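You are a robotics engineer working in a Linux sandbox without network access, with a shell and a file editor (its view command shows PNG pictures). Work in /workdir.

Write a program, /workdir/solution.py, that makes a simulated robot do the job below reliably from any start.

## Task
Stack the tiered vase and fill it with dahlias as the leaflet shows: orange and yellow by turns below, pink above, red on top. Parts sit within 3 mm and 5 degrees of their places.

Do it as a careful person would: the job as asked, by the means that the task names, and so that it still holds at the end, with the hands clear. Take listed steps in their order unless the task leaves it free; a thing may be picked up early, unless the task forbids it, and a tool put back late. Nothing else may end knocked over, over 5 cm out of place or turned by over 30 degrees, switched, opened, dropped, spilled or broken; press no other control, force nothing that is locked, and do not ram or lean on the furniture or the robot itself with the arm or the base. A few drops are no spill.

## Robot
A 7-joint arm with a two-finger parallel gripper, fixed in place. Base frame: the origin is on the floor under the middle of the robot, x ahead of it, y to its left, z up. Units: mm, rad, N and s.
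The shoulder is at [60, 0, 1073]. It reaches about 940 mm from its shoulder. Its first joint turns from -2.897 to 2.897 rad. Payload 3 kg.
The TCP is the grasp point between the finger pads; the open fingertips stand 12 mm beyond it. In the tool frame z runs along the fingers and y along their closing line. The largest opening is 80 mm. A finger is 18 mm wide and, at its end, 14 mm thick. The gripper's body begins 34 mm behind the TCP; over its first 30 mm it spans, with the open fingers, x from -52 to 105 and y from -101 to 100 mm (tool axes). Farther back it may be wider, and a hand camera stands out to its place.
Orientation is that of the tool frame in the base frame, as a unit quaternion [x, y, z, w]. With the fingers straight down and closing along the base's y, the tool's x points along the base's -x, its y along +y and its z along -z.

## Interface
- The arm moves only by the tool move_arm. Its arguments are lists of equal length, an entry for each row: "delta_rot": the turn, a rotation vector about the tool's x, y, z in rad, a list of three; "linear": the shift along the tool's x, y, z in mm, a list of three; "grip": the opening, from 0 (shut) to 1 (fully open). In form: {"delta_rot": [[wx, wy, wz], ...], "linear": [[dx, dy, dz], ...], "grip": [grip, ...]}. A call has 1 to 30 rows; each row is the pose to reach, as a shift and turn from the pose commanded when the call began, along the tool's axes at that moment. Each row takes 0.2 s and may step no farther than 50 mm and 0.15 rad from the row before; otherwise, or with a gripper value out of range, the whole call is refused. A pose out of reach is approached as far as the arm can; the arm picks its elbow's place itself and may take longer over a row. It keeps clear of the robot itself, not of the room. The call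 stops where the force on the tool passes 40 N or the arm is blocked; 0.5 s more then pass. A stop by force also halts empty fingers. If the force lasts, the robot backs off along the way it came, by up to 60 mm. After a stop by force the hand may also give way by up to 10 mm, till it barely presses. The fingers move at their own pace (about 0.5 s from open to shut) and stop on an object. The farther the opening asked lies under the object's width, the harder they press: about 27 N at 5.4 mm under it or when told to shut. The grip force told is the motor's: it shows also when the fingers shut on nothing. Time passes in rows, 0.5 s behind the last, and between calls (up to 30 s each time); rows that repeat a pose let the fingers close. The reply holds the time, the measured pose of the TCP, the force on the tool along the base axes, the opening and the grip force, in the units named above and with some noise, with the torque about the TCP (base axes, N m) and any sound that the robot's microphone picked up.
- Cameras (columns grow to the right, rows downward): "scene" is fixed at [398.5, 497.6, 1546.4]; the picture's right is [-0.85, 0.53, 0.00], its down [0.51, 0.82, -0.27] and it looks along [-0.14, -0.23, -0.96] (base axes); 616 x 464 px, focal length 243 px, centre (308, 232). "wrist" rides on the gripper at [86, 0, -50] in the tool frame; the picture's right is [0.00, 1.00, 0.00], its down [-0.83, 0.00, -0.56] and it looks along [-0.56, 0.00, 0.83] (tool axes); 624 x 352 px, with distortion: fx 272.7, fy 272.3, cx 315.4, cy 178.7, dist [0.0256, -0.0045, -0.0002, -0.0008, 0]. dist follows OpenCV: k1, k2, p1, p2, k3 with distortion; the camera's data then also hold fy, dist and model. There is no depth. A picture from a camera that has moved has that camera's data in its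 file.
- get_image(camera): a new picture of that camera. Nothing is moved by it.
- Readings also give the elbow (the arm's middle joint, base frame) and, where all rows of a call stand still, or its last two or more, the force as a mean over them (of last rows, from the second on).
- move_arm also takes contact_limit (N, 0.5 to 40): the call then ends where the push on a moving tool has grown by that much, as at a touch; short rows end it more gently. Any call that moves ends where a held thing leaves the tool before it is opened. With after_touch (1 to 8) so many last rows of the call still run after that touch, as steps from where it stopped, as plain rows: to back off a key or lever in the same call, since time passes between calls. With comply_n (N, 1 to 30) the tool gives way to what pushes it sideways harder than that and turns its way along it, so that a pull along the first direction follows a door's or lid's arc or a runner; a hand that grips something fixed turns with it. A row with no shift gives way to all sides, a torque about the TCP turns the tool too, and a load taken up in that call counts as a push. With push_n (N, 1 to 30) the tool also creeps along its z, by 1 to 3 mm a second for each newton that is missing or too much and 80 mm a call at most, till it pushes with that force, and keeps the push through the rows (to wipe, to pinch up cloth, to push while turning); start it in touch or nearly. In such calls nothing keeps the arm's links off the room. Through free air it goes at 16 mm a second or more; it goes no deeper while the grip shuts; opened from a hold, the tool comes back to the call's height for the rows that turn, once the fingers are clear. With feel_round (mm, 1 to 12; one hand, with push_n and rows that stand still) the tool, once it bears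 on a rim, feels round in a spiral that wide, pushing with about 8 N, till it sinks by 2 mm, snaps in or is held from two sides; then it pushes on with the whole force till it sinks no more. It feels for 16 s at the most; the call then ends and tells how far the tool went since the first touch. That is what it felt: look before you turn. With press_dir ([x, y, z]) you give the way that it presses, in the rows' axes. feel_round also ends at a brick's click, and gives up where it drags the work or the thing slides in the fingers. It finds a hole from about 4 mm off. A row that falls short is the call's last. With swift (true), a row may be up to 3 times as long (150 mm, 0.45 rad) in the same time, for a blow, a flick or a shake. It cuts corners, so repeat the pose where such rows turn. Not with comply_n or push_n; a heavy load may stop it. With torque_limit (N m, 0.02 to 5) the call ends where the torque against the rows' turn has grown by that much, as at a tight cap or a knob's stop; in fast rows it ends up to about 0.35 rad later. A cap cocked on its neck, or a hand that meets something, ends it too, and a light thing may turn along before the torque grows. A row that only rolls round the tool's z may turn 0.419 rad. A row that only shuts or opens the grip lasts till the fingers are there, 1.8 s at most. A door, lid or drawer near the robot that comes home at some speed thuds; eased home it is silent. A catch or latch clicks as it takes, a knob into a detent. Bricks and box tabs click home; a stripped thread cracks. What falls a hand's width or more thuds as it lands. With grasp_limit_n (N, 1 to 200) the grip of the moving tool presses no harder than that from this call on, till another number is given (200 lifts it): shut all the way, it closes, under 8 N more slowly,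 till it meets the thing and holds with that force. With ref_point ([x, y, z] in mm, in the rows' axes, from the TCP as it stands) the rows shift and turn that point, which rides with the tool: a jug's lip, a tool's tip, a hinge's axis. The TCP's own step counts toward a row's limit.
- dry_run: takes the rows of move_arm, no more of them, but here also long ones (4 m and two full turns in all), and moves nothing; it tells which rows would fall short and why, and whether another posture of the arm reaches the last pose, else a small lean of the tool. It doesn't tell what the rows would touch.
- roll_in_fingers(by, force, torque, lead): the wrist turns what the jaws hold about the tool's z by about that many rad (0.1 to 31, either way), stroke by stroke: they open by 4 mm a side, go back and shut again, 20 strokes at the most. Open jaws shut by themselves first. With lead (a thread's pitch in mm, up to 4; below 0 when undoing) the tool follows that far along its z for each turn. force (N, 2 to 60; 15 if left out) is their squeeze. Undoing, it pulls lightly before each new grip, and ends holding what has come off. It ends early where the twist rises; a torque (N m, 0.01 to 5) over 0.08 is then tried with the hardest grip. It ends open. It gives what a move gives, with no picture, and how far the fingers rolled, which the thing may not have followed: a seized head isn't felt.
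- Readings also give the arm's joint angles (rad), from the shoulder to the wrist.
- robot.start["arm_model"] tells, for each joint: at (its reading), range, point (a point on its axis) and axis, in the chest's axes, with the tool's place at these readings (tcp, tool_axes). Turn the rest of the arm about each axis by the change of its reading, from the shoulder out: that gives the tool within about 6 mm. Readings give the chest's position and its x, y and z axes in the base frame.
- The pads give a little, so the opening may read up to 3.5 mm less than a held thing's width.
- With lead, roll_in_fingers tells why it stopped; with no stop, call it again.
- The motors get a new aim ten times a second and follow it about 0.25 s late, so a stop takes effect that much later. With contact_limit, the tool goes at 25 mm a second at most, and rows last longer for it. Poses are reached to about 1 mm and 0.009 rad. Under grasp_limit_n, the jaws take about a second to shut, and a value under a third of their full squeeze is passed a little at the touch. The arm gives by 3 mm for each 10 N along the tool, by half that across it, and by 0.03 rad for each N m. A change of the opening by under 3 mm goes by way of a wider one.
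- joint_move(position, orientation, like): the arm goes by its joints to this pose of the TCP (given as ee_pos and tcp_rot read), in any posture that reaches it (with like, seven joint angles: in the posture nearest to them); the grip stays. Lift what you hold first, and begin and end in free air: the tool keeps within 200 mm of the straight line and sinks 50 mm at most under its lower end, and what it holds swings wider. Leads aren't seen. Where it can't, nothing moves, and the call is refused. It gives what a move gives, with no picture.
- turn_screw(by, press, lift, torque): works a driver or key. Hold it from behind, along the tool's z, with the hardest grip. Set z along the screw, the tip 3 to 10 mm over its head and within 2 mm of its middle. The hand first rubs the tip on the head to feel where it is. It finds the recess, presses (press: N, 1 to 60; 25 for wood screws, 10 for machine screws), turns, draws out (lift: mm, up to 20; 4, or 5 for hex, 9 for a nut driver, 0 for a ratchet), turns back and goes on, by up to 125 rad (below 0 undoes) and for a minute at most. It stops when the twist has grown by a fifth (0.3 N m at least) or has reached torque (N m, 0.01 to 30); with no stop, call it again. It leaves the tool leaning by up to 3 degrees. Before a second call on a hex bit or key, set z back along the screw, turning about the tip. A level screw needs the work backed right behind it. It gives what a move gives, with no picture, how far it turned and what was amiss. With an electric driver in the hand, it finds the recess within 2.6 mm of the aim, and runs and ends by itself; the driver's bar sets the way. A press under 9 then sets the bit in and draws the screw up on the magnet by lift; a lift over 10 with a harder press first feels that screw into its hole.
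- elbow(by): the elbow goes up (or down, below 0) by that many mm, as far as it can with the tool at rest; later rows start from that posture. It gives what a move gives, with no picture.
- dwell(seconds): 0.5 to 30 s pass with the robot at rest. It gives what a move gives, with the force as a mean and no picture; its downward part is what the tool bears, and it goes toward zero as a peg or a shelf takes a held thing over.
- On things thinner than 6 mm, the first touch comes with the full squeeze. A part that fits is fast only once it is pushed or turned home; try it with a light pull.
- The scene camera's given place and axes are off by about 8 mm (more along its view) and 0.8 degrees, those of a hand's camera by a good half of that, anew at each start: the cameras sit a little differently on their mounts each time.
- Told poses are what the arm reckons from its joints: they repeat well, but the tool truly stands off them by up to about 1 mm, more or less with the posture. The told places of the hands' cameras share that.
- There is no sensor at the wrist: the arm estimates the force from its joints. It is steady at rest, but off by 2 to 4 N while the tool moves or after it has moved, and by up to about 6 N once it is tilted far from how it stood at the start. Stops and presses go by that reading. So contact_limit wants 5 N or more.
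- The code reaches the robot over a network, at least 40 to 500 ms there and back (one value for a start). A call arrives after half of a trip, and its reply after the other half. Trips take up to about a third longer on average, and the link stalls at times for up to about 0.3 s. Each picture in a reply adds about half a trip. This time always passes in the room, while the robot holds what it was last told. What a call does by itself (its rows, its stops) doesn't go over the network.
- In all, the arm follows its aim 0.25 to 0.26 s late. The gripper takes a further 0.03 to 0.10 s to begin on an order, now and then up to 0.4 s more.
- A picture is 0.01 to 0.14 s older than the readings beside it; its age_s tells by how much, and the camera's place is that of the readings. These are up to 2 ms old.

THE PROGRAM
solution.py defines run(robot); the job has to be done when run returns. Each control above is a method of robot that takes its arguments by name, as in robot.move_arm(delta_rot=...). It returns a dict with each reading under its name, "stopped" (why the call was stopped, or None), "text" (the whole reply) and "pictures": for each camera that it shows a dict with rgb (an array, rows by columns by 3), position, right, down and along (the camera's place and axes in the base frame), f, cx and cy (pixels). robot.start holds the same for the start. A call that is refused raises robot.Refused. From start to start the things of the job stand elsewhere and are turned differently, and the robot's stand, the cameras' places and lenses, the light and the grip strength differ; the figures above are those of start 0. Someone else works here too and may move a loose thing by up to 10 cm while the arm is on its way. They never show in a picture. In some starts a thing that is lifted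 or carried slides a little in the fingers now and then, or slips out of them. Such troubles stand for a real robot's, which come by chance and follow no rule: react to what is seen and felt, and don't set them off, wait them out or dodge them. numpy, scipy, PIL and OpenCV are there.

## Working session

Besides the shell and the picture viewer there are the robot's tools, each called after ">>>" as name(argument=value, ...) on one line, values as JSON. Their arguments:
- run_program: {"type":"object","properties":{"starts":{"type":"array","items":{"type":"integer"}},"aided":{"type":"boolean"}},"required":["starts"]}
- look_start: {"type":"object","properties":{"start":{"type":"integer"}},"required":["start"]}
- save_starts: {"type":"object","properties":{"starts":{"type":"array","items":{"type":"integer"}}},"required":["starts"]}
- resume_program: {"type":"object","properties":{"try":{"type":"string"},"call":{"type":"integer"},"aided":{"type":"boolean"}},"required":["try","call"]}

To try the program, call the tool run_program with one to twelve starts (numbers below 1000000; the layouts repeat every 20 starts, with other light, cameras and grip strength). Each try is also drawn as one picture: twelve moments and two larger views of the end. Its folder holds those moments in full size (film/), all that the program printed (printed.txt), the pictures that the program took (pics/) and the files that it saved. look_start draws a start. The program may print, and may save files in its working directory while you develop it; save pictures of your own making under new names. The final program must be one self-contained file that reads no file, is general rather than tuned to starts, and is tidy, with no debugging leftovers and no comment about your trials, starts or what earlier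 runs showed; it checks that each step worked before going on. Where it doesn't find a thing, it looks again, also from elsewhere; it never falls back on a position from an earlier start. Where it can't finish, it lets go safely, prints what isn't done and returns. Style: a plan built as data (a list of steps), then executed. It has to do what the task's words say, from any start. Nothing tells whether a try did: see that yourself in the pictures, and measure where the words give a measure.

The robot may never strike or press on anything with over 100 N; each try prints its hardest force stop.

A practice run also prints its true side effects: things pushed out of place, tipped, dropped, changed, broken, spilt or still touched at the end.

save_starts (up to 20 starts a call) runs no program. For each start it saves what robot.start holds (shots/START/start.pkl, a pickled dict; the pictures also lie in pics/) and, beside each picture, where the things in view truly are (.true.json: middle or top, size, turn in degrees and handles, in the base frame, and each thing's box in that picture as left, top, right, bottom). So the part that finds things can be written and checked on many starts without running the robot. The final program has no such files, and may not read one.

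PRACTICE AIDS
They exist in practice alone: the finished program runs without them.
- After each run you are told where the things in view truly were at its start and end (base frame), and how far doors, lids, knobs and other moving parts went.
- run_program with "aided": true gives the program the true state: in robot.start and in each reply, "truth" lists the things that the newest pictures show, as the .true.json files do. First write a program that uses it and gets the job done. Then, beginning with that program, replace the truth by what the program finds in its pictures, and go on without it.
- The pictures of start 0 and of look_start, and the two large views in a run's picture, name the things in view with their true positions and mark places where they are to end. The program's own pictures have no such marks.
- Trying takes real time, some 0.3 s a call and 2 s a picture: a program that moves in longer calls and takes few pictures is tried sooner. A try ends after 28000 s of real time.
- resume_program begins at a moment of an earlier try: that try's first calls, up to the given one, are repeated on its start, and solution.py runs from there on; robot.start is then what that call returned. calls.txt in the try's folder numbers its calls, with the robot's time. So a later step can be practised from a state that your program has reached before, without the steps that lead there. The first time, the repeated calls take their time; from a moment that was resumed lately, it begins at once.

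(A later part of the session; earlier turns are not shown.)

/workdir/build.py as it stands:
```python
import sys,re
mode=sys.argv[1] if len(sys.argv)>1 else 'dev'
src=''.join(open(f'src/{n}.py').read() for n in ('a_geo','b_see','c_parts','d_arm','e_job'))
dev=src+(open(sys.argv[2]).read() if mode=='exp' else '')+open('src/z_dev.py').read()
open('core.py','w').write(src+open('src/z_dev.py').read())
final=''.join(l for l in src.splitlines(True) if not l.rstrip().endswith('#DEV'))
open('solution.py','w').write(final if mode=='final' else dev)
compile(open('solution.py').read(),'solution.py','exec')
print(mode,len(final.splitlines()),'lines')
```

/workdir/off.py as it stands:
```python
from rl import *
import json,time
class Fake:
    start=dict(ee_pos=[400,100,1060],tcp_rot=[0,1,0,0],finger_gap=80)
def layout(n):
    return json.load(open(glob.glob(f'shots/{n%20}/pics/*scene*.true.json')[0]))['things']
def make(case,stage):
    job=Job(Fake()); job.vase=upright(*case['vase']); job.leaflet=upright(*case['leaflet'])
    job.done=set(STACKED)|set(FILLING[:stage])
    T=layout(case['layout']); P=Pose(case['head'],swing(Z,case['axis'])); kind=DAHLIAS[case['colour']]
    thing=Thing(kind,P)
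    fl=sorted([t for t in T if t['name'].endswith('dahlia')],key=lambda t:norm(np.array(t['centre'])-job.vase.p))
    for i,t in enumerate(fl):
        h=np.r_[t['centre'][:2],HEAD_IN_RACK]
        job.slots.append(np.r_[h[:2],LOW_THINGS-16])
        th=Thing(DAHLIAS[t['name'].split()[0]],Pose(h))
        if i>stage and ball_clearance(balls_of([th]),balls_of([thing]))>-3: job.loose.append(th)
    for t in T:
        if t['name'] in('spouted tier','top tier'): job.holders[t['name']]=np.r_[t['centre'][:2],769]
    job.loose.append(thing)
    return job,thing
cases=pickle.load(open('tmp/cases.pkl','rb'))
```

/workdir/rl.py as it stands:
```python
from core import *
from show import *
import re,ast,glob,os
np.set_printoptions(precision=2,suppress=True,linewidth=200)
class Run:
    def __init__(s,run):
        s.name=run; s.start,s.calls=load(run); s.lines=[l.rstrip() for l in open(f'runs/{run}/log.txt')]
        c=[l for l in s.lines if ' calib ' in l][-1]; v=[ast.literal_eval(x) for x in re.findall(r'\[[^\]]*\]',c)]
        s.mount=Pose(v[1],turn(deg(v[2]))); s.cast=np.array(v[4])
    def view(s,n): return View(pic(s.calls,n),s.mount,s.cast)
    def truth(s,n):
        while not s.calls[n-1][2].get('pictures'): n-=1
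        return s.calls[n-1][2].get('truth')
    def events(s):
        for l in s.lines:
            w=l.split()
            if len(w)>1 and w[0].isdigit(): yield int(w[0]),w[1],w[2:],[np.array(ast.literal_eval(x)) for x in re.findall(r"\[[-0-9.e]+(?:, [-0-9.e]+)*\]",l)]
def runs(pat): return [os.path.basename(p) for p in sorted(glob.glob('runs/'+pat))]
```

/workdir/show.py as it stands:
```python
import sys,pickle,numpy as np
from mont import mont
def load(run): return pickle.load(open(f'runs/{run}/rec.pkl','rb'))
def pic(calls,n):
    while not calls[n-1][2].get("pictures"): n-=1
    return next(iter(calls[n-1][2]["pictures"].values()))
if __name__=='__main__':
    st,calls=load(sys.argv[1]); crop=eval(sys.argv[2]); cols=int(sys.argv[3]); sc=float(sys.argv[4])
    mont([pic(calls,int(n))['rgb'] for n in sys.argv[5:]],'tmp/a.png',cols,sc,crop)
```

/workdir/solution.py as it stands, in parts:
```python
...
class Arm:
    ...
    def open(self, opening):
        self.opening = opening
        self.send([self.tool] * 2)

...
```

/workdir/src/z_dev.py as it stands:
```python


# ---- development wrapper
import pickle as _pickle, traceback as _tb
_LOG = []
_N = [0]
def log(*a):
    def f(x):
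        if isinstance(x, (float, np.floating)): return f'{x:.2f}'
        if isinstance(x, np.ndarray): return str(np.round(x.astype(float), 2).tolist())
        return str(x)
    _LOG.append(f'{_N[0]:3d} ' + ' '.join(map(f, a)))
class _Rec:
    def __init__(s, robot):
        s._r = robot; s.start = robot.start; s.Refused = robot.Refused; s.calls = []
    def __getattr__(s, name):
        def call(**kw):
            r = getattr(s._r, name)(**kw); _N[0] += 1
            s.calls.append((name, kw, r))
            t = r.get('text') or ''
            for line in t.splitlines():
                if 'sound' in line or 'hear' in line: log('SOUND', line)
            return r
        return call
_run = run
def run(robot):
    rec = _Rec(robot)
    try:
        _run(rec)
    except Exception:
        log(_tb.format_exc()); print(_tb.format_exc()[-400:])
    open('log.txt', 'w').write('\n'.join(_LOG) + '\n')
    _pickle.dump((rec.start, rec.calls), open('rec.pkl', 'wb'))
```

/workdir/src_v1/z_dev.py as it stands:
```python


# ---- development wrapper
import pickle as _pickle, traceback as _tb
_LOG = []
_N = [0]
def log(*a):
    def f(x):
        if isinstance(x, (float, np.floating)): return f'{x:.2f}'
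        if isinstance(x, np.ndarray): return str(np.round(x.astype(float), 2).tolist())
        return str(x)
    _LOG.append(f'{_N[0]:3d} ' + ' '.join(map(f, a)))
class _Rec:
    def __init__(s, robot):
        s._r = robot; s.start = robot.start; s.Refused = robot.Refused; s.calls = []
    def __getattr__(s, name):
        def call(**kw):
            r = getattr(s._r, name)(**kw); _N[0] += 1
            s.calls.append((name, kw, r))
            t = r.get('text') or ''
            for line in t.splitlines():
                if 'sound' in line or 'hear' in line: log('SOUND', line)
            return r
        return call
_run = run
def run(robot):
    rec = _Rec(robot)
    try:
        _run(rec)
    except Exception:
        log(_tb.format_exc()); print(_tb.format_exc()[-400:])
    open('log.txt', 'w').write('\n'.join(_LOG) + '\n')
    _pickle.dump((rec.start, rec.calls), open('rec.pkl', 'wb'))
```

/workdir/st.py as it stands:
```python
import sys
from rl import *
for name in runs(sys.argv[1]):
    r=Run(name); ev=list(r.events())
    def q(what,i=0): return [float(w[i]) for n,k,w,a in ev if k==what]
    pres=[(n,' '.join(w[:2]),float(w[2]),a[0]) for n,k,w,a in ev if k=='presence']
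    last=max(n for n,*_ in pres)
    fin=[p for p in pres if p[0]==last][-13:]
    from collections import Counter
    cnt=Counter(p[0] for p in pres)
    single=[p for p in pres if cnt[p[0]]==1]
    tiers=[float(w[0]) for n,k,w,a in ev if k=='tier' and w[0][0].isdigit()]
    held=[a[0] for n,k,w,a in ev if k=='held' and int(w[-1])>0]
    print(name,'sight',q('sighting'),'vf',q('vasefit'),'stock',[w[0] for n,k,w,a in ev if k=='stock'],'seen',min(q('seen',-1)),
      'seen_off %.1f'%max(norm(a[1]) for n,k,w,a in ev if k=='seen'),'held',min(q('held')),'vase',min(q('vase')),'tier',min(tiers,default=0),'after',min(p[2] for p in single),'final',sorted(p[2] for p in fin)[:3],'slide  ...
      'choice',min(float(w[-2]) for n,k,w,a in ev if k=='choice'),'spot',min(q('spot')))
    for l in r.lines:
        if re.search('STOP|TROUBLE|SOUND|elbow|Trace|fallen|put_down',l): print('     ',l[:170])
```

```bash
cd /workdir; python st.py '020*' | grep "^020" | cut -c1-200; python build.py dev
```

```text
020_start14 sight [1.53, 1.74, 1.58, 1.42, 1.41, 1.43, 1.4, 1.41, 1.43] vf [0.87, 0.9, 0.9, 0.89, 0.9, 0.88, 0.9, 0.89] stock ['4', '4', '14', '14', '14', '14', '14', '14'] seen 0.86 seen_off 1.2 held
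020_start17 sight [1.7, 1.29, 1.82, 1.3, 1.3, 1.3, 1.32, 1.32, 1.29] vf [0.88, 0.91, 0.83, 0.83, 0.86, 0.84, 0.84, 0.85] stock ['4', '4', '14', '14', '14', '14', '14', '14'] seen 0.85 seen_off 2.8 hel
020_start18 sight [1.54, 1.11, 1.79, 1.46, 1.45, 1.45, 1.45, 1.45, 1.46] vf [0.84, 0.91, 0.86, 0.87, 0.87, 0.85, 0.87, 0.87] stock ['4', '13', '14', '11', '14', '14', '14', '14'] seen 0.79 seen_off 2.
dev 1452 lines
Traceback (most recent call last):
  File "/workdir/st.py", line 15, in <module>
    'seen_off %.1f'%max(norm(a[1]) for n,k,w,a in ev if k=='seen'),'held',min(q('held')),'vase',min(q('vase')),'tier',min(tiers,default=0),'after',min(p[2] for p in single),'final',sorted(p[2] for p in fin)[:3],'slide %.0f'%max([abs(h[2]) for h in held],default=0),
                                                                                                ~~~^^^^^^^^^^^
ValueError: min() iterable argument is empty
```

>>> run_program(starts=[30009,30011,30012,30013,30014,30015,30016,30017,30018,30019,30020,30021])

```text
start 30009: the program ran to its end; ended at 474 s after 262 calls; force stops 0; side effects: none; picture: runs/021_start30009/film.png
truly, at the start (base frame, mm): tiered vase middle [272.0, 534.0, 793.0], turned -11.0 degrees; spouted tier middle [78.0, 484.0, 811.0], turned 1.0 degrees; top tier middle [478.0, 466.0, 798.0], turned 4.0 degrees; orange dahlia middle [547.0, 533.0, 829.0], turned 4.0 degrees; yellow dahlia middle [-122.0, 453.0, 829.0], turned 1.0 degrees; orange dahlia middle [-58.0, 544.0, 829.0], turned 1.0 degrees; yellow dahlia middle [622.0, 452.0, 829.0], turned 4.0 degrees; orange dahlia middle [688.0, 458.0, 829.0], turned 4.0 degrees; yellow dahlia middle [-124.0, 543.0, 829.0], turned 1.0 degrees; pink dahlia middle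 [8.0, 545.0, 829.0], turned 1.0 degrees; pink dahlia middle [-55.0, 457.0, 829.0], turned 1.0 degrees; pink dahlia middle [679.0, 543.0, 829.0], turned 4.0 degrees; pink dahlia middle [554.0, 444.0, 829.0], turned 4.0 degrees; red dahlia middle [615.0, 542.0, 829.0], turned 4.0 degrees; long dahlia rack middle [-8.0, 502.0, 781.0], turned 1.0 degrees
truly, at the end (base frame, mm): tiered vase middle [272.0, 534.0, 793.0], turned -11.0 degrees; spouted tier middle [273.0, 534.0, 842.0], turned -101.0 degrees; top tier middle [273.0, 534.0, 903.0], turned 93.0 degrees; orange dahlia middle [358.0, 517.0, 835.0], turned 124.0 degrees; yellow dahlia middle [187.0, 551.0, 835.0], turned -20.0 degrees; orange dahlia middle [244.0, 617.0, 835.0], turned -79.0 degrees; yellow dahlia middle [330.0, 600.0, 835.0], turned 44.0 degrees; orange dahlia middle [215.0, 469.0, 835.0], turned 104.0 degrees; yellow dahlia middle [301.0, 452.0, 835.0], turned -61.0 degrees; pink dahlia middle [244.0, 575.0, 881.0], turned -76.0 degrees; pink dahlia middle [231.0, 506.0, 881.0], turned -104.0 degrees; pink dahlia middle [301.0, 493.0, 881.0], turned 89.0 degrees; pink dahlia middle [315.0, 562.0, 881.0], turned -43.0 degrees; red dahlia middle [274.0, 535.0, 948.0], turned 3.0 degrees; leaflet middle [263.0, 776.0, 893.0], turned -2.0 degrees; short dahlia rack middle [576.0, 493.0, 781.0], turned 4.0 degrees
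truly, parts that move: spray bottle trigger turns from 0 (shut) to 20 (open) degrees: -0 at the start, -0 to -0 on the way, -0 at the end
The vase is stacked and filled.

start 30011: the program ran to its end; ended at 485 s after 265 calls; force stops 0; side effects: none; picture: runs/021_start30011/film.png
truly, at the start (base frame, mm): tiered vase middle [593.0, 224.0, 793.0], turned -54.0 degrees; spouted tier middle [388.0, 326.0, 811.0], turned -34.0 degrees; top tier middle [671.0, -3.0, 798.0], turned -46.0 degrees; orange dahlia middle [767.0, -13.0, 829.0], turned -46.0 degrees; yellow dahlia middle [207.0, 417.0, 829.0], turned -35.0 degrees; orange dahlia middle [313.0, 453.0, 829.0], turned -35.0 degrees; yellow dahlia middle [752.0, -122.0, 829.0], turned -46.0 degrees; orange dahlia middle [798.0, -170.0, 829.0], turned -46.0 degrees; yellow dahlia middle [258.0, 491.0, 829.0], turned -34.0 degrees; pink dahlia middle [367.0, 416.0, 829.0], turned -35.0 degrees; pink dahlia middle [265.0, 381.0, 829.0], turned -35.0 degrees; pink dahlia middle [859.0, -109.0, 829.0], turned -46.0 degrees; pink dahlia middle [703.0, -75.0, 829.0], turned -46.0 degrees; red dahlia middle [818.0, -60.0, 829.0], turned -46.0 degrees; long dahlia rack middle [330.0, 390.0, 781.0], turned -34.0 degrees
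truly, at the end (base frame, mm): tiered vase middle [593.0, 224.0, 793.0], turned -54.0 degrees; spouted tier middle [593.0, 224.0, 842.0], turned -145.0 degrees; top tier middle [594.0, 224.0, 903.0], turned 79.0 degrees; orange dahlia middle [645.0, 153.0, 835.0], turned 79.0 degrees; yellow dahlia middle [542.0, 294.0, 835.0], turned -55.0 degrees; orange dahlia middle [629.0, 304.0, 835.0], turned -116.0 degrees; yellow dahlia middle [680.0, 233.0, 835.0], turned 2.0 degrees; orange dahlia middle [507.0, 215.0, 835.0], turned -52.0 degrees; yellow dahlia middle [558.0, 144.0, 835.0], turned -29.0 degrees; pink dahlia middle [602.0, 273.0, 881.0], turned -115.0 degrees; pink dahlia middle [544.0, 233.0, 881.0], turned -137.0 degrees; pink dahlia middle [585.0, 174.0, 881.0], turned 43.0 degrees; pink dahlia middle [643.0, 215.0, 881.0], turned -85.0 degrees; red dahlia middle [595.0, 226.0, 949.0], turned -20.0 degrees; leaflet middle [763.0, 377.0, 893.0], turned -46.0 degrees; short dahlia rack middle [755.0, -61.0, 781.0], turned -46.0 degrees
The vase is stacked and filled.

start 30012: the program ran to its end; ended at 429 s after 263 calls; force stops 0; side effects: none; picture: runs/021_start30012/film.png
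truly, at the start (base frame, mm): tiered vase middle [304.0, 547.0, 793.0], turned 0.0 degrees; spouted tier middle [123.0, 525.0, 811.0], turned -4.0 degrees; top tier middle [467.0, 465.0, 798.0], turned 5.0 degrees; orange dahlia middle [535.0, 534.0, 829.0], turned 5.0 degrees; yellow dahlia middle [-79.0, 510.0, 829.0], turned -4.0 degrees; orange dahlia middle [-8.0, 595.0, 829.0], turned -4.0 degrees; yellow dahlia middle [611.0, 453.0, 829.0], turned 5.0 degrees; orange dahlia middle [676.0, 460.0, 829.0], turned 5.0 degrees; yellow dahlia middle [-74.0, 599.0, 829.0], turned -4.0 degrees; pink dahlia middle [59.0, 591.0, 829.0], turned -4.0 degrees; pink dahlia middle [-11.0, 509.0, 829.0], turned -4.0 degrees; pink dahlia middle [667.0, 545.0, 829.0], turned 5.0 degrees; pink dahlia middle [543.0, 444.0, 829.0], turned 5.0 degrees; red dahlia middle [603.0, 544.0, 829.0], turned 5.0 degrees; short dahlia rack middle [565.0, 494.0, 781.0], turned 5.0 degrees
truly, at the end (base frame, mm): tiered vase middle [304.0, 547.0, 793.0], turned 0.0 degrees; spouted tier middle [303.0, 548.0, 842.0], turned -90.0 degrees; top tier middle [304.0, 548.0, 903.0], turned 95.0 degrees; orange dahlia middle [391.0, 547.0, 835.0], turned 134.0 degrees; yellow dahlia middle [217.0, 548.0, 835.0], turned -13.0 degrees; orange dahlia middle [262.0, 624.0, 835.0], turned -63.0 degrees; yellow dahlia middle [348.0, 623.0, 835.0], turned 58.0 degrees; orange dahlia middle [260.0, 472.0, 835.0], turned 153.0 degrees; yellow dahlia middle [347.0, 472.0, 835.0], turned -65.0 degrees; pink dahlia middle [268.0, 583.0, 881.0], turned -70.0 degrees; pink dahlia middle [268.0, 512.0, 881.0], turned -88.0 degrees; pink dahlia middle [339.0, 512.0, 881.0], turned 95.0 degrees; pink dahlia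 middle [339.0, 583.0, 881.0], turned -26.0 degrees; red dahlia middle [303.0, 550.0, 949.0], turned 25.0 degrees; leaflet middle [267.0, 786.0, 893.0], turned -2.0 degrees; short dahlia rack middle [565.0, 494.0, 781.0], turned 5.0 degrees
The vase is stacked and filled.

start 30013: the program ran to its end; ended at 514 s after 264 calls; force stops 0; side effects: none; picture: runs/021_start30013/film.png
truly, at the start (base frame, mm): tiered vase middle [281.0, 559.0, 793.0], turned -13.0 degrees; spouted tier middle [91.0, 501.0, 811.0], turned 0.0 degrees; top tier middle [467.0, 468.0, 798.0], turned -1.0 degrees; orange dahlia middle [542.0, 530.0, 829.0], turned -1.0 degrees; yellow dahlia middle [-110.0, 474.0, 829.0], turned 0.0 degrees; orange dahlia middle [-43.0, 564.0, 829.0], turned 0.0 degrees; yellow dahlia middle [609.0, 442.0, 829.0], turned -1.0 degrees; orange dahlia middle [676.0, 442.0, 829.0], turned -1.0 degrees; yellow dahlia middle [-110.0, 564.0, 829.0], turned 0.0 degrees; pink dahlia middle [23.0, 564.0, 829.0], turned 0.0 degrees; pink dahlia middle [-42.0, 477.0, 829.0], turned 0.0 degrees; pink dahlia middle [675.0, 528.0, 829.0], turned -1.0 degrees; pink dahlia middle [541.0, 440.0, 829.0], turned -1.0 degrees; red dahlia middle [611.0, 533.0, 829.0], turned -1.0 degrees; short dahlia rack middle [568.0, 487.0, 781.0], turned -1.0 degrees
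truly, at the end (base frame, mm): tiered vase middle [281.0, 559.0, 793.0], turned -13.0 degrees; spouted tier middle [281.0, 559.0, 842.0], turned -103.0 degrees; top tier middle [282.0, 559.0, 903.0], turned 97.0 degrees; orange dahlia middle [366.0, 540.0, 835.0], turned 7.0 degrees; yellow dahlia middle [306.0, 476.0, 835.0], turned -52.0 degrees; orange dahlia middle [255.0, 642.0, 835.0], turned -82.0 degrees; yellow dahlia middle [340.0, 623.0, 835.0], turned 45.0 degrees; orange dahlia middle [222.0, 495.0, 835.0], turned -70.0 degrees; yellow dahlia middle [196.0, 578.0, 835.0], turned -23.0 degrees; pink dahlia middle [255.0, 601.0, 881.0], turned -66.0 degrees; pink dahlia middle [239.0, 532.0, 881.0], turned -108.0 degrees; pink dahlia middle [308.0, 516.0, 881.0], turned 89.0 degrees; pink dahlia middle [324.0, 586.0, 881.0], turned -47.0 degrees; red dahlia middle [282.0, 556.0, 948.0], turned 26.0 degrees; leaflet middle [280.0, 800.0, 893.0], turned 0.0 degrees; short dahlia rack middle [568.0, 487.0, 781.0], turned -1.0 degrees
The vase is stacked and filled.

start 30014: the program ran to its end; ended at 433 s after 260 calls; force stops 0; side effects: none; picture: runs/021_start30014/film.png
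truly, at the start (base frame, mm): tiered vase middle [573.0, 181.0, 793.0], turned -28.0 degrees; spouted tier middle [388.0, 322.0, 811.0], turned -43.0 degrees; top tier middle [661.0, 7.0, 798.0], turned -42.0 degrees; orange dahlia middle [757.0, 4.0, 829.0], turned -42.0 degrees; yellow dahlia middle [222.0, 439.0, 829.0], turned -43.0 degrees; orange dahlia middle [331.0, 460.0, 829.0], turned -43.0 degrees; yellow dahlia middle [750.0, -106.0, 829.0], turned -42.0 degrees; orange dahlia middle [800.0, -150.0, 829.0], turned -42.0 degrees; yellow dahlia middle [283.0, 505.0, 829.0], turned -43.0 degrees; pink dahlia middle [380.0, 415.0, 829.0], turned -43.0 degrees; pink dahlia middle [274.0, 395.0, 829.0], turned -43.0 degrees; pink dahlia middle [856.0, -84.0, 829.0], turned -42.0 degrees; pink dahlia middle [697.0, -63.0, 829.0], turned -42.0 degrees; red dahlia middle [811.0, -39.0, 829.0], turned -42.0 degrees
truly, at the end (base frame, mm): tiered vase middle [573.0, 181.0, 793.0], turned -28.0 degrees; spouted tier middle [573.0, 180.0, 842.0], turned -119.0 degrees; top tier middle [573.0, 180.0, 903.0], turned 50.0 degrees; orange dahlia middle [649.0, 139.0, 835.0], turned 98.0 degrees; yellow dahlia middle [496.0, 222.0, 835.0], turned -160.0 degrees; orange dahlia middle [570.0, 268.0, 835.0], turned -93.0 degrees; yellow dahlia middle [647.0, 226.0, 835.0], turned 30.0 degrees; orange dahlia middle [498.0, 135.0, 835.0], turned -48.0 degrees; yellow dahlia middle [575.0, 94.0, 835.0], turned -113.0 degrees; pink dahlia middle [559.0, 229.0, 881.0], turned -88.0 degrees; pink dahlia middle [524.0, 166.0, 881.0], turned -129.0 degrees; pink dahlia middle [587.0, 132.0, 881.0], turned 73.0 degrees; pink dahlia middle [621.0, 194.0, 881.0], turned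 -57.0 degrees; red dahlia middle [573.0, 182.0, 949.0], turned -20.0 degrees; leaflet middle [743.0, 364.0, 893.0], turned -46.0 degrees; short dahlia rack middle [749.0, -45.0, 781.0], turned -42.0 degrees
The vase is stacked and filled.

start 30015: the program ran to its end; ended at 454 s after 262 calls; force stops 0; side effects: none; picture: runs/021_start30015/film.png
truly, at the start (base frame, mm): tiered vase middle [271.0, 533.0, 793.0], turned -14.0 degrees; spouted tier middle [60.0, 531.0, 811.0], turned 4.0 degrees; top tier middle [481.0, 478.0, 798.0], turned -1.0 degrees; orange dahlia middle [556.0, 539.0, 829.0], turned -1.0 degrees; yellow dahlia middle [-138.0, 489.0, 829.0], turned 4.0 degrees; orange dahlia middle [-79.0, 584.0, 829.0], turned 4.0 degrees; yellow dahlia middle [623.0, 452.0, 829.0], turned -1.0 degrees; orange dahlia middle [689.0, 452.0, 829.0], turned -1.0 degrees; yellow dahlia middle [-145.0, 579.0, 829.0], turned 4.0 degrees; pink dahlia middle [-13.0, 589.0, 829.0], turned 4.0 degrees; pink dahlia middle [-71.0, 498.0, 829.0], turned 4.0 degrees; pink dahlia middle [688.0, 538.0, 829.0], turned -1.0 degrees; pink dahlia middle [555.0, 450.0, 829.0], turned -1.0 degrees; red dahlia middle [624.0, 543.0, 829.0], turned -1.0 degrees; short dahlia rack middle [581.0, 497.0, 781.0], turned -1.0 degrees
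truly, at the end (base frame, mm): tiered vase middle [271.0, 533.0, 793.0], turned -14.0 degrees; spouted tier middle [270.0, 533.0, 842.0], turned -104.0 degrees; top tier middle [270.0, 533.0, 903.0], turned 106.0 degrees; orange dahlia middle [355.0, 512.0, 835.0], turned 7.0 degrees; yellow dahlia middle [186.0, 554.0, 835.0], turned -19.0 degrees; orange dahlia middle [247.0, 616.0, 835.0], turned -79.0 degrees; yellow dahlia middle [332.0, 595.0, 835.0], turned 39.0 degrees; orange dahlia middle [211.0, 469.0, 835.0], turned -91.0 degrees; yellow dahlia middle [295.0, 449.0, 835.0], turned 7.0 degrees; pink dahlia middle [245.0, 576.0, 881.0], turned -75.0 degrees; pink dahlia middle [228.0, 507.0, 881.0], turned -104.0 degrees; pink dahlia middle [297.0, 490.0, 881.0], turned 83.0 degrees; pink dahlia middle [314.0, 559.0, 881.0], turned -49.0 degrees; red dahlia middle [272.0, 534.0, 948.0], turned 35.0 degrees; leaflet middle [275.0, 766.0, 893.0], turned -2.0 degrees; short dahlia rack middle [581.0, 497.0, 781.0], turned -1.0 degrees
The vase is stacked and filled.

start 30016: the program ran to its end; ended at 444 s after 261 calls; force stops 0; side effects: none; picture: runs/021_start30016/film.png
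truly, at the start (base frame, mm): tiered vase middle [544.0, -273.0, 793.0], turned -68.0 degrees; spouted tier middle [513.0, -37.0, 811.0], turned -89.0 degrees; top tier middle [485.0, -455.0, 798.0], turned -94.0 degrees; orange dahlia middle [541.0, -533.0, 829.0], turned -94.0 degrees; yellow dahlia middle [482.0, 163.0, 829.0], turned -89.0 degrees; orange dahlia middle [573.0, 98.0, 829.0], turned -89.0 degrees; yellow dahlia middle [450.0, -595.0, 829.0], turned -94.0 degrees; orange dahlia middle [446.0, -661.0, 829.0], turned -94.0 degrees; yellow dahlia middle [572.0, 164.0, 829.0], turned -89.0 degrees; pink dahlia middle [574.0, 32.0, 829.0], turned -89.0 degrees; pink dahlia middle [486.0, 95.0, 829.0], turned -89.0 degrees; pink dahlia middle [532.0, -665.0, 829.0], turned -94.0 degrees; pink dahlia middle [452.0, -527.0, 829.0], turned -94.0 degrees; red dahlia middle [541.0, -601.0, 829.0], turned -94.0 degrees; short dahlia rack middle [498.0, -556.0, 781.0], turned -94.0 degrees
truly, at the end (base frame, mm): tiered vase middle [544.0, -273.0, 793.0], turned -68.0 degrees; spouted tier middle [544.0, -273.0, 842.0], turned -157.0 degrees; top tier middle [545.0, -273.0, 903.0], turned -11.0 degrees; orange dahlia middle [577.0, -354.0, 835.0], turned 57.0 degrees; yellow dahlia middle [511.0, -192.0, 835.0], turned 154.0 degrees; orange dahlia middle [598.0, -204.0, 835.0], turned -135.0 degrees; yellow dahlia middle [630.0, -285.0, 835.0], turned -9.0 degrees; orange dahlia middle [458.0, -262.0, 835.0], turned 49.0 degrees; yellow dahlia middle [491.0, -342.0, 835.0], turned -148.0 degrees; pink dahlia middle [564.0, -226.0, 881.0], turned -131.0 degrees; pink dahlia middle [498.0, -254.0, 881.0], turned -160.0 degrees; pink dahlia middle [525.0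, -319.0, 881.0], turned 33.0 degrees; pink dahlia middle [591.0, -292.0, 881.0], turned -96.0 degrees; red dahlia middle [543.0, -274.0, 949.0], turned -71.0 degrees; leaflet middle [792.0, -263.0, 893.0], turned -92.0 degrees; short dahlia rack middle [498.0, -556.0, 781.0], turned -94.0 degrees
The vase is stacked and filled.

start 30017: the program ran to its end; ended at 486 s after 260 calls; force stops 0; side effects: none; picture: runs/021_start30017/film.png
truly, at the start (base frame, mm): tiered vase middle [557.0, 175.0, 793.0], turned -47.0 degrees; spouted tier middle [372.0, 303.0, 811.0], turned -44.0 degrees; top tier middle [674.0, 0.0, 798.0], turned -44.0 degrees; orange dahlia middle [770.0, -6.0, 829.0], turned -44.0 degrees; yellow dahlia middle [208.0, 421.0, 829.0], turned -44.0 degrees; orange dahlia middle [318.0, 441.0, 829.0], turned -44.0 degrees; yellow dahlia middle [760.0, -116.0, 829.0], turned -44.0 degrees; orange dahlia middle [809.0, -161.0, 829.0], turned -44.0 degrees; yellow dahlia middle [270.0, 487.0, 829.0], turned -44.0 degrees; pink dahlia middle [366.0, 395.0, 829.0], turned -44.0 degrees; pink dahlia middle [260.0, 377.0, 829.0], turned -44.0 degrees; pink dahlia middle [866.0, -98.0, 829.0], turned -44.0 degrees; pink dahlia middle [709.0, -72.0, 829.0], turned -44.0 degrees; red dahlia middle [823.0, -51.0, 829.0], turned -44.0 degrees; long dahlia rack middle [325.0, 376.0, 781.0], turned -44.0 degrees
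truly, at the end (base frame, mm): tiered vase middle [557.0, 175.0, 793.0], turned -47.0 degrees; spouted tier middle [557.0, 175.0, 842.0], turned -137.0 degrees; top tier middle [557.0, 175.0, 903.0], turned 50.0 degrees; orange dahlia middle [617.0, 112.0, 835.0], turned 90.0 degrees; yellow dahlia middle [497.0, 239.0, 835.0], turned -180.0 degrees; orange dahlia middle [582.0, 259.0, 835.0], turned -109.0 degrees; yellow dahlia middle [642.0, 195.0, 835.0], turned 8.0 degrees; orange dahlia middle [472.0, 155.0, 835.0], turned -81.0 degrees; yellow dahlia middle [531.0, 92.0, 835.0], turned -112.0 degrees; pink dahlia middle [559.0, 225.0, 881.0], turned -106.0 degrees; pink dahlia middle [507.0, 177.0, 881.0], turned -146.0 degrees; pink dahlia middle [555.0, 125.0, 881.0], turned 43.0 degrees; pink dahlia middle [607.0, 173.0, 881.0], turned -76.0 degrees; red dahlia middle [556.0, 173.0, 949.0], turned -20.0 degrees; leaflet middle [727.0, 361.0, 893.0], turned -45.0 degrees; short dahlia rack middle [760.0, -55.0, 781.0], turned -44.0 degrees
The vase is stacked and filled.

start 30018: the program ran to its end; ended at 439 s after 261 calls; force stops 0; side effects: none; picture: runs/021_start30018/film.png
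truly, at the start (base frame, mm): tiered vase middle [254.0, 573.0, 793.0], turned 5.0 degrees; spouted tier middle [68.0, 524.0, 811.0], turned -4.0 degrees; top tier middle [488.0, 465.0, 798.0], turned 3.0 degrees; orange dahlia middle [559.0, 531.0, 829.0], turned 3.0 degrees; yellow dahlia middle [-134.0, 509.0, 829.0], turned -4.0 degrees; orange dahlia middle [-63.0, 595.0, 829.0], turned -4.0 degrees; yellow dahlia middle [632.0, 447.0, 829.0], turned 3.0 degrees; orange dahlia middle [698.0, 451.0, 829.0], turned 3.0 degrees; yellow dahlia middle [-129.0, 599.0, 829.0], turned -4.0 degrees; pink dahlia middle [3.0, 591.0, 829.0], turned -4.0 degrees; pink dahlia middle [-66.0, 508.0, 829.0], turned -4.0 degrees; pink dahlia middle [692.0, 537.0, 829.0], turned 3.0 degrees; pink dahlia middle [564.0, 441.0, 829.0], turned 3.0 degrees; red dahlia middle [627.0, 538.0, 829.0], turned 3.0 degrees
truly, at the end (base frame, mm): tiered vase middle [254.0, 573.0, 793.0], turned 5.0 degrees; spouted tier middle [254.0, 572.0, 842.0], turned -85.0 degrees; top tier middle [254.0, 572.0, 903.0], turned 127.0 degrees; orange dahlia middle [341.0, 579.0, 835.0], turned 138.0 degrees; yellow dahlia middle [167.0, 566.0, 835.0], turned 1.0 degrees; orange dahlia middle [205.0, 645.0, 835.0], turned -59.0 degrees; yellow dahlia middle [291.0, 651.0, 835.0], turned 58.0 degrees; orange dahlia middle [217.0, 494.0, 835.0], turned 107.0 degrees; yellow dahlia middle [303.0, 501.0, 835.0], turned -58.0 degrees; pink dahlia middle [287.0, 610.0, 881.0], turned -143.0 degrees; pink dahlia middle [216.0, 605.0, 881.0], turned -12.0 degrees; pink dahlia middle [292.0, 539.0, 881.0], turned 99.0 degrees; pink dahlia middle [221.0, 534.0, 881.0], turned -27.0 degrees; red dahlia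 middle [256.0, 574.0, 949.0], turned 17.0 degrees; leaflet middle [272.0, 786.0, 893.0], turned -2.0 degrees; short dahlia rack middle [587.0, 490.0, 781.0], turned 3.0 degrees
The vase is stacked and filled.

start 30019: the program ran to its end; ended at 467 s after 262 calls; force stops 0; side effects: none; picture: runs/021_start30019/film.png
truly, at the start (base frame, mm): tiered vase middle [271.0, 518.0, 793.0], turned 10.0 degrees; spouted tier middle [64.0, 532.0, 811.0], turned -1.0 degrees; top tier middle [440.0, 482.0, 798.0], turned -5.0 degrees; orange dahlia middle [519.0, 538.0, 829.0], turned -5.0 degrees; yellow dahlia middle [-137.0, 507.0, 829.0], turned -1.0 degrees; orange dahlia middle [-70.0, 596.0, 829.0], turned -1.0 degrees; yellow dahlia middle [580.0, 446.0, 829.0], turned -5.0 degrees; orange dahlia middle [646.0, 441.0, 829.0], turned -5.0 degrees; yellow dahlia middle [-136.0, 597.0, 829.0], turned -1.0 degrees; pink dahlia middle [-3.0, 595.0, 829.0], turned -1.0 degrees; pink dahlia middle [-69.0, 510.0, 829.0], turned -1.0 degrees; pink dahlia middle [651.0, 527.0, 829.0], turned -5.0 degrees; pink dahlia middle [511.0, 449.0, 829.0], turned -5.0 degrees; red dahlia middle [587.0, 536.0, 829.0], turned -5.0 degrees; short dahlia rack middle [541.0, 494.0, 781.0], turned -5.0 degrees
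truly, at the end (base frame, mm): tiered vase middle [271.0, 518.0, 793.0], turned 10.0 degrees; spouted tier middle [272.0, 518.0, 842.0], turned -80.0 degrees; top tier middle [272.0, 517.0, 903.0], turned 95.0 degrees; orange dahlia middle [357.0, 532.0, 835.0], turned 144.0 degrees; yellow dahlia middle [185.0, 502.0, 835.0], turned -120.0 degrees; orange dahlia middle [215.0, 584.0, 835.0], turned -55.0 degrees; yellow dahlia middle [301.0, 599.0, 835.0], turned 64.0 degrees; orange dahlia middle [241.0, 436.0, 835.0], turned -4.0 degrees; yellow dahlia middle [327.0, 451.0, 835.0], turned -60.0 degrees; pink dahlia middle [231.0, 546.0, 881.0], turned -46.0 degrees; pink dahlia middle [243.0, 476.0, 881.0], turned -87.0 degrees; pink dahlia middle [313.0, 489.0, 881.0], turned 110.0 degrees; pink dahlia middle [300.0, 559.0, 881.0], turned -31.0 degrees; red dahlia middle [273.0, 518.0, 948.0], turned 14.0 degrees; short dahlia rack middle [541.0, 494.0, 781.0], turned -5.0 degrees; leaflet middle [266.0, 799.0, 893.0], turned -2.0 degrees
The vase is stacked and filled.

start 30020: the program ran to its end; ended at 492 s after 260 calls; force stops 0; side effects: none; picture: runs/021_start30020/film.png
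truly, at the start (base frame, mm): tiered vase middle [283.0, 561.0, 793.0], turned -9.0 degrees; spouted tier middle [58.0, 517.0, 811.0], turned 5.0 degrees; top tier middle [463.0, 465.0, 798.0], turned 5.0 degrees; orange dahlia middle [531.0, 534.0, 829.0], turned 5.0 degrees; yellow dahlia middle [-139.0, 470.0, 829.0], turned 5.0 degrees; orange dahlia middle [-82.0, 566.0, 829.0], turned 5.0 degrees; yellow dahlia middle [606.0, 454.0, 829.0], turned 5.0 degrees; orange dahlia middle [672.0, 460.0, 829.0], turned 5.0 degrees; yellow dahlia middle [-148.0, 560.0, 829.0], turned 5.0 degrees; pink dahlia middle [-16.0, 572.0, 829.0], turned 5.0 degrees; pink dahlia middle [-72.0, 480.0, 829.0], turned 5.0 degrees; pink dahlia middle [662.0, 546.0, 829.0], turned 5.0 degrees; pink dahlia middle [539.0, 444.0, 829.0], turned 5.0 degrees; red dahlia middle [598.0, 544.0, 829.0], turned 5.0 degrees; long dahlia rack middle [-29.0, 529.0, 781.0], turned 5.0 degrees; leaflet middle [277.0, 780.0, 893.0], turned -1.0 degrees
truly, at the end (base frame, mm): tiered vase middle [283.0, 561.0, 793.0], turned -9.0 degrees; spouted tier middle [284.0, 561.0, 842.0], turned -99.0 degrees; top tier middle [283.0, 560.0, 903.0], turned 101.0 degrees; orange dahlia middle [369.0, 547.0, 835.0], turned 127.0 degrees; yellow dahlia middle [197.0, 575.0, 835.0], turned -13.0 degrees; orange dahlia middle [252.0, 643.0, 835.0], turned -69.0 degrees; yellow dahlia middle [338.0, 629.0, 835.0], turned 48.0 degrees; orange dahlia middle [228.0, 493.0, 835.0], turned -79.0 degrees; yellow dahlia middle [315.0, 480.0, 835.0], turned 9.0 degrees; pink dahlia middle [254.0, 601.0, 881.0], turned -70.0 degrees; pink dahlia middle [243.0, 531.0, 881.0], turned -99.0 degrees; pink dahlia middle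 [313.0, 520.0, 881.0], turned 90.0 degrees; pink dahlia middle [324.0, 590.0, 881.0], turned -36.0 degrees; red dahlia middle [281.0, 562.0, 948.0], turned 26.0 degrees; leaflet middle [277.0, 780.0, 893.0], turned -1.0 degrees; short dahlia rack middle [560.0, 494.0, 781.0], turned 5.0 degrees
truly, parts that move: spray bottle trigger turns from 0 (shut) to 20 (open) degrees: -0 at the start, -0 to -0 on the way, -0 at the end
The vase is stacked and filled.

start 30021: the program ran to its end; ended at 428 s after 260 calls; force stops 0; side effects: none; picture: runs/021_start30021/film.png
truly, at the start (base frame, mm): tiered vase middle [582.0, 155.0, 793.0], turned -49.0 degrees; spouted tier middle [360.0, 307.0, 811.0], turned -55.0 degrees; top tier middle [678.0, 1.0, 798.0], turned -46.0 degrees; orange dahlia middle [775.0, -8.0, 829.0], turned -46.0 degrees; yellow dahlia middle [221.0, 454.0, 829.0], turned -55.0 degrees; orange dahlia middle [333.0, 453.0, 829.0], turned -55.0 degrees; yellow dahlia middle [760.0, -118.0, 829.0], turned -46.0 degrees; orange dahlia middle [807.0, -165.0, 829.0], turned -46.0 degrees; yellow dahlia middle [294.0, 507.0, 829.0], turned -55.0 degrees; pink dahlia middle [371.0, 399.0, 829.0], turned -55.0 degrees; pink dahlia middle [263.0, 401.0, 829.0], turned -55.0 degrees; pink dahlia middle [867.0, -103.0, 829.0], turned -46.0 degrees; pink dahlia middle [710.0, -71.0, 829.0], turned -46.0 degrees; red dahlia middle [825.0, -54.0, 829.0], turned -46.0 degrees
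truly, at the end (base frame, mm): tiered vase middle [582.0, 155.0, 793.0], turned -49.0 degrees; spouted tier middle [582.0, 154.0, 842.0], turned -138.0 degrees; top tier middle [582.0, 155.0, 903.0], turned 46.0 degrees; orange dahlia middle [640.0, 89.0, 835.0], turned 91.0 degrees; yellow dahlia middle [525.0, 221.0, 835.0], turned -174.0 degrees; orange dahlia middle [611.0, 237.0, 835.0], turned -114.0 degrees; yellow dahlia middle [668.0, 171.0, 835.0], turned 6.0 degrees; orange dahlia middle [497.0, 138.0, 835.0], turned 87.0 degrees; yellow dahlia middle [554.0, 72.0, 835.0], turned -113.0 degrees; pink dahlia middle [585.0, 204.0, 881.0], turned -109.0 degrees; pink dahlia middle [532.0, 157.0, 881.0], turned -155.0 degrees; pink dahlia middle [579.0, 104.0, 881.0], turned 47.0 degrees; pink dahlia middle [632.0, 151.0, 881.0], turned -87.0 degrees; red dahlia middle [583.0, 155.0, 949.0], turned -35.0 degrees; leaflet middle [739.0, 356.0, 893.0], turned -43.0 degrees; short dahlia rack middle [762.0, -56.0, 781.0], turned -46.0 degrees
The vase is stacked and filled.
```

```bash
cd /workdir; python st.py '021*' | grep -v "STOP stopped in row" | cut -c1-250; python - <<'E'
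from rl import *
for name in runs('019*')+runs('018_start9'):
    r=Run(name); T={}
    for t in r.truth(len(r.calls)):
        if t['name'] in('tiered vase','spouted tier','top tier','red dahlia','pink dahlia','orange dahlia'): print(name,{k:t[k] for k in t if k in('name','centre','tilt','yaw')})
    break
E
```

```text
021_start30009 sight [1.48] vf [0.89, 0.85] stock ['4'] seen 0.85 seen_off 3.3 held 0.85 vase 0.76 tier 0.68 after 0.81 final [0.75, 0.79, 0.81] slide 2 choice -8.85 spot 12.91
021_start30011 sight [1.59] vf [0.86, 0.82] stock ['4'] seen 0.84 seen_off 3.1 held 0.8 vase 0.76 tier 0.59 after 0.81 final [0.54, 0.63, 0.68] slide 9 choice -5.14 spot 14.52
       37 elbow [254.0, 136.1, 1296.9] [0.909, 0.653, -1.007, 1.943, 0.691, 0.937, 0.609]
021_start30012 sight [1.63] vf [0.86, 0.86] stock ['4'] seen 0.83 seen_off 3.2 held 0.82 vase 0.72 tier 0.6 after 0.79 final [0.61, 0.66, 0.7] slide 2 choice -7.41 spot 14.51
021_start30013 sight [1.67] vf [0.88, 0.87] stock ['4'] seen 0.9 seen_off 2.3 held 0.92 vase 0.77 tier 0.72 after 0.8 final [0.75, 0.75, 0.85] slide 1 choice -5.12 spot 13.91
021_start30014 sight [1.6] vf [0.88, 0.86] stock ['4'] seen 0.82 seen_off 2.8 held 0.86 vase 0.76 tier 0.66 after 0.82 final [0.7, 0.76, 0.78] slide 2 choice -4.72 spot 14.51
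021_start30015 sight [1.48] vf [0.88, 0.87] stock ['4'] seen 0.82 seen_off 2.8 held 0.7 vase 0.74 tier 0.69 after 0.81 final [0.74, 0.81, 0.82] slide 2 choice -7.93 spot 11.96
021_start30016 sight [1.72] vf [0.88, 0.87] stock ['4'] seen 0.81 seen_off 3.2 held 0.91 vase 0.8 tier 0.64 after 0.81 final [0.75, 0.76, 0.82] slide 1 choice -7.44 spot 14.48
021_start30017 sight [1.68] vf [0.87, 0.85] stock ['4'] seen 0.82 seen_off 2.8 held 0.7 vase 0.7 tier 0.57 after 0.73 final [0.62, 0.65, 0.66] slide 5 choice -8.4 spot 14.6
021_start30018 sight [1.58] vf [0.87, 0.88] stock ['4'] seen 0.86 seen_off 2.8 held 0.92 vase 0.76 tier 0.69 after 0.77 final [0.75, 0.82, 0.83] slide 3 choice -9.4 spot 14.01
021_start30019 sight [1.63] vf [0.87, 0.84] stock ['4'] seen 0.87 seen_off 2.5 held 0.74 vase 0.67 tier 0.66 after 0.83 final [0.73, 0.76, 0.79] slide 1 choice -4.02 spot 14.57
021_start30020 sight [1.67] vf [0.89, 0.89] stock ['4'] seen 0.89 seen_off 2.1 held 0.9 vase 0.74 tier 0.66 after 0.78 final [0.75, 0.75, 0.82] slide 5 choice -7.71 spot 11.77
021_start30021 sight [1.74] vf [0.88, 0.88] stock ['4'] seen 0.87 seen_off 2.5 held 0.72 vase 0.74 tier 0.71 after 0.79 final [0.74, 0.75, 0.75] slide 11 choice -8.15 spot 14.51
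019_start12 {'name': 'tiered vase', 'centre': [304.0, 547.0, 793.0], 'yaw': 0.0, 'tilt': 0}
019_start12 {'name': 'spouted tier', 'centre': [303.0, 548.0, 842.0], 'yaw': -90.0, 'tilt': 0}
019_start12 {'name': 'top tier', 'centre': [304.0, 548.0, 903.0], 'yaw': 94.0, 'tilt': 0}
019_start12 {'name': 'orange dahlia', 'centre': [391.0, 547.0, 835.0], 'yaw': 136.0, 'tilt': 21}
019_start12 {'name': 'orange dahlia', 'centre': [261.0, 623.0, 835.0], 'yaw': -65.0, 'tilt': 21}
019_start12 {'name': 'orange dahlia', 'centre': [260.0, 472.0, 835.0], 'yaw': 155.0, 'tilt': 21}
019_start12 {'name': 'pink dahlia', 'centre': [268.0, 584.0, 881.0], 'yaw': -59.0, 'tilt': 19}
019_start12 {'name': 'pink dahlia', 'centre': [268.0, 513.0, 881.0], 'yaw': 82.0, 'tilt': 19}
019_start12 {'name': 'pink dahlia', 'centre': [339.0, 512.0, 881.0], 'yaw': 99.0, 'tilt': 19}
019_start12 {'name': 'pink dahlia', 'centre': [339.0, 583.0, 881.0], 'yaw': -31.0, 'tilt': 19}
019_start12 {'name': 'red dahlia', 'centre': [304.0, 546.0, 949.0], 'yaw': 25.0, 'tilt': 2}
```

```bash
cd /workdir && cp -r src src_v2 && python build.py final && awk 'length>120{print FILENAME": "FNR": "length}' solution.py; grep -n "log(\|DEV\|pickle\|open(" solution.py; python - <<'E'
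import ast,re,collections
src=open('solution.py').read(); tree=ast.parse(src)
names=collections.Counter(re.findall(r'[A-Za-z_][A-Za-z_0-9]*',src))
for n in ast.walk(tree):
    if isinstance(n,(ast.FunctionDef,ast.ClassDef)):
        if names[n.name]<2: print('unused def',n.name)
    if isinstance(n,ast.Name) and isinstance(n.ctx,ast.Store) and names[n.id]<2: print('unused var',n.id,n.lineno)
    if isinstance(n,ast.Attribute) and isinstance(n.ctx,ast.Store) and names[n.attr]<2: print('unused attr',n.attr)
    if isinstance(n,ast.FunctionDef):
        used={m.id for m in ast.walk(n) if isinstance(m,ast.Name) and isinstance(m.ctx,ast.Load)}
        for a in n.args.args:
            if a.arg not in used and a.arg not in('self','cls'): print('unused arg',n.name,a.arg)
        for m in ast.walk(n):
            if isinstance(m,ast.Name) and isinstance(m.ctx,ast.Store) and m.id not in used and m.id!='_': print('unused local',n.name,m.id)
E
python -m pyflakes solution.py 2>&1 | head -3; wc solution.py
```

```text
final 1452 lines
solution.py: 1376: 121
121:        levels = np.log(cv2.GaussianBlur(self.rgb, (0, 0), 0.6) + 8)
141:                    'grain': lambda: np.log((red + 8) / cv2.GaussianBlur(red + 8, (0, 0), 2)),
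780:    def open(self, opening):
1343:            self.arm.open(grip.width + 16)
1363:        self.arm.open(self.load.width + 12)
unused local search score
unused local search score
unused def __call__
unused def __matmul__
unused arg square_hole eye
unused arg survey step
python3.13: No module named pyflakes
 1452  8472 68508 solution.py
```

```bash
cd /workdir && python - <<'E'
from off import *
for n in range(20):
    T=layout(n); s=pickle.load(open(f'shots/{n}/start.pkl','rb'))
    d={}
    for t in T: d.setdefault(t['name'],t)
    g=lambda k:(np.round(d[k]['centre'][:2]).astype(int).tolist(),round(d[k]['yaw'])) if k in d else None
    print(n,np.round(s['chest position']).tolist(),np.round(s['ee_pos']).tolist(),'vase',g('tiered vase'),'leaf',g('leaflet'),'L',g('long dahlia rack'),'S',g('short dahlia rack'))
E
```

```text
0 [0.0, 0.0, 1073.0] [436.0, 67.0, 1063.0] vase ([283, 561], -9) leaf None L None S None
1 [0.0, -0.0, 1073.0] [475.0, 182.0, 1079.0] vase ([582, 155], -49) leaf ([739, 356], -43) L ([327, 388], -55) S None
2 [-0.0, -0.0, 1073.0] [405.0, 61.0, 1047.0] vase ([303, 583], -1) leaf None L None S None
3 [-0.0, 0.0, 1073.0] [529.0, -67.0, 1075.0] vase ([605, 227], -46) leaf None L None S ([754, -37], -45)
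4 [-0.0, -0.0, 1073.0] [-38.0, 465.0, 1037.0] vase ([267, 536], 15) leaf None L ([-17, 511], 10) S None
5 [0.0, -0.0, 1073.0] [404.0, 95.0, 1067.0] vase ([286, 541], -25) leaf None L None S None
6 [-0.0, 0.0, 1073.0] [404.0, 268.0, 1057.0] vase ([277, 548], -11) leaf None L None S ([557, 498], -1)
7 [0.0, 0.0, 1073.0] [387.0, 137.0, 1084.0] vase ([286, 562], 14) leaf None L None S None
8 [-0.0, 0.0, 1073.0] [-27.0, 481.0, 1042.0] vase ([243, 568], -1) leaf None L ([-32, 526], -2) S None
9 [-0.0, -0.0, 1073.0] [420.0, 225.0, 1057.0] vase ([272, 534], -11) leaf None L None S ([576, 493], 4)
10 [0.0, 0.0, 1073.0] [264.0, 379.0, 1059.0] vase ([285, 531], 9) leaf ([276, 770], -2) L ([-18, 504], -4) S None
11 [-0.0, 0.0, 1073.0] [429.0, 227.0, 1078.0] vase ([593, 224], -54) leaf ([763, 377], -46) L ([330, 390], -35) S None
12 [-0.0, -0.0, 1073.0] [144.0, 517.0, 1030.0] vase ([304, 547], 0) leaf ([267, 786], -2) L ([39, 550], -4) S None
13 [0.0, -0.0, 1073.0] [313.0, 443.0, 1059.0] vase ([281, 559], -13) leaf ([280, 800], 0) L None S ([568, 487], -1)
14 [0.0, 0.0, 1073.0] [348.0, 438.0, 1060.0] vase ([573, 181], -28) leaf None L ([339, 395], -43) S None
15 [-0.0, 0.0, 1073.0] [382.0, 299.0, 1038.0] vase ([271, 533], -14) leaf None L None S ([581, 497], -1)
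16 [0.0, -0.0, 1073.0] [181.0, -361.0, 1114.0] vase ([544, -273], -68) leaf None L None S None
17 [-0.0, -0.0, 1073.0] [458.0, 190.0, 1131.0] vase ([557, 175], -47) leaf ([727, 361], -45) L ([325, 376], -44) S None
18 [0.0, 0.0, 1073.0] [473.0, 103.0, 1027.0] vase ([254, 573], 5) leaf None L None S None
19 [0.0, -0.0, 1073.0] [333.0, 450.0, 1094.0] vase ([271, 518], 10) leaf ([266, 799], -2) L None S ([541, 494], -5)
```

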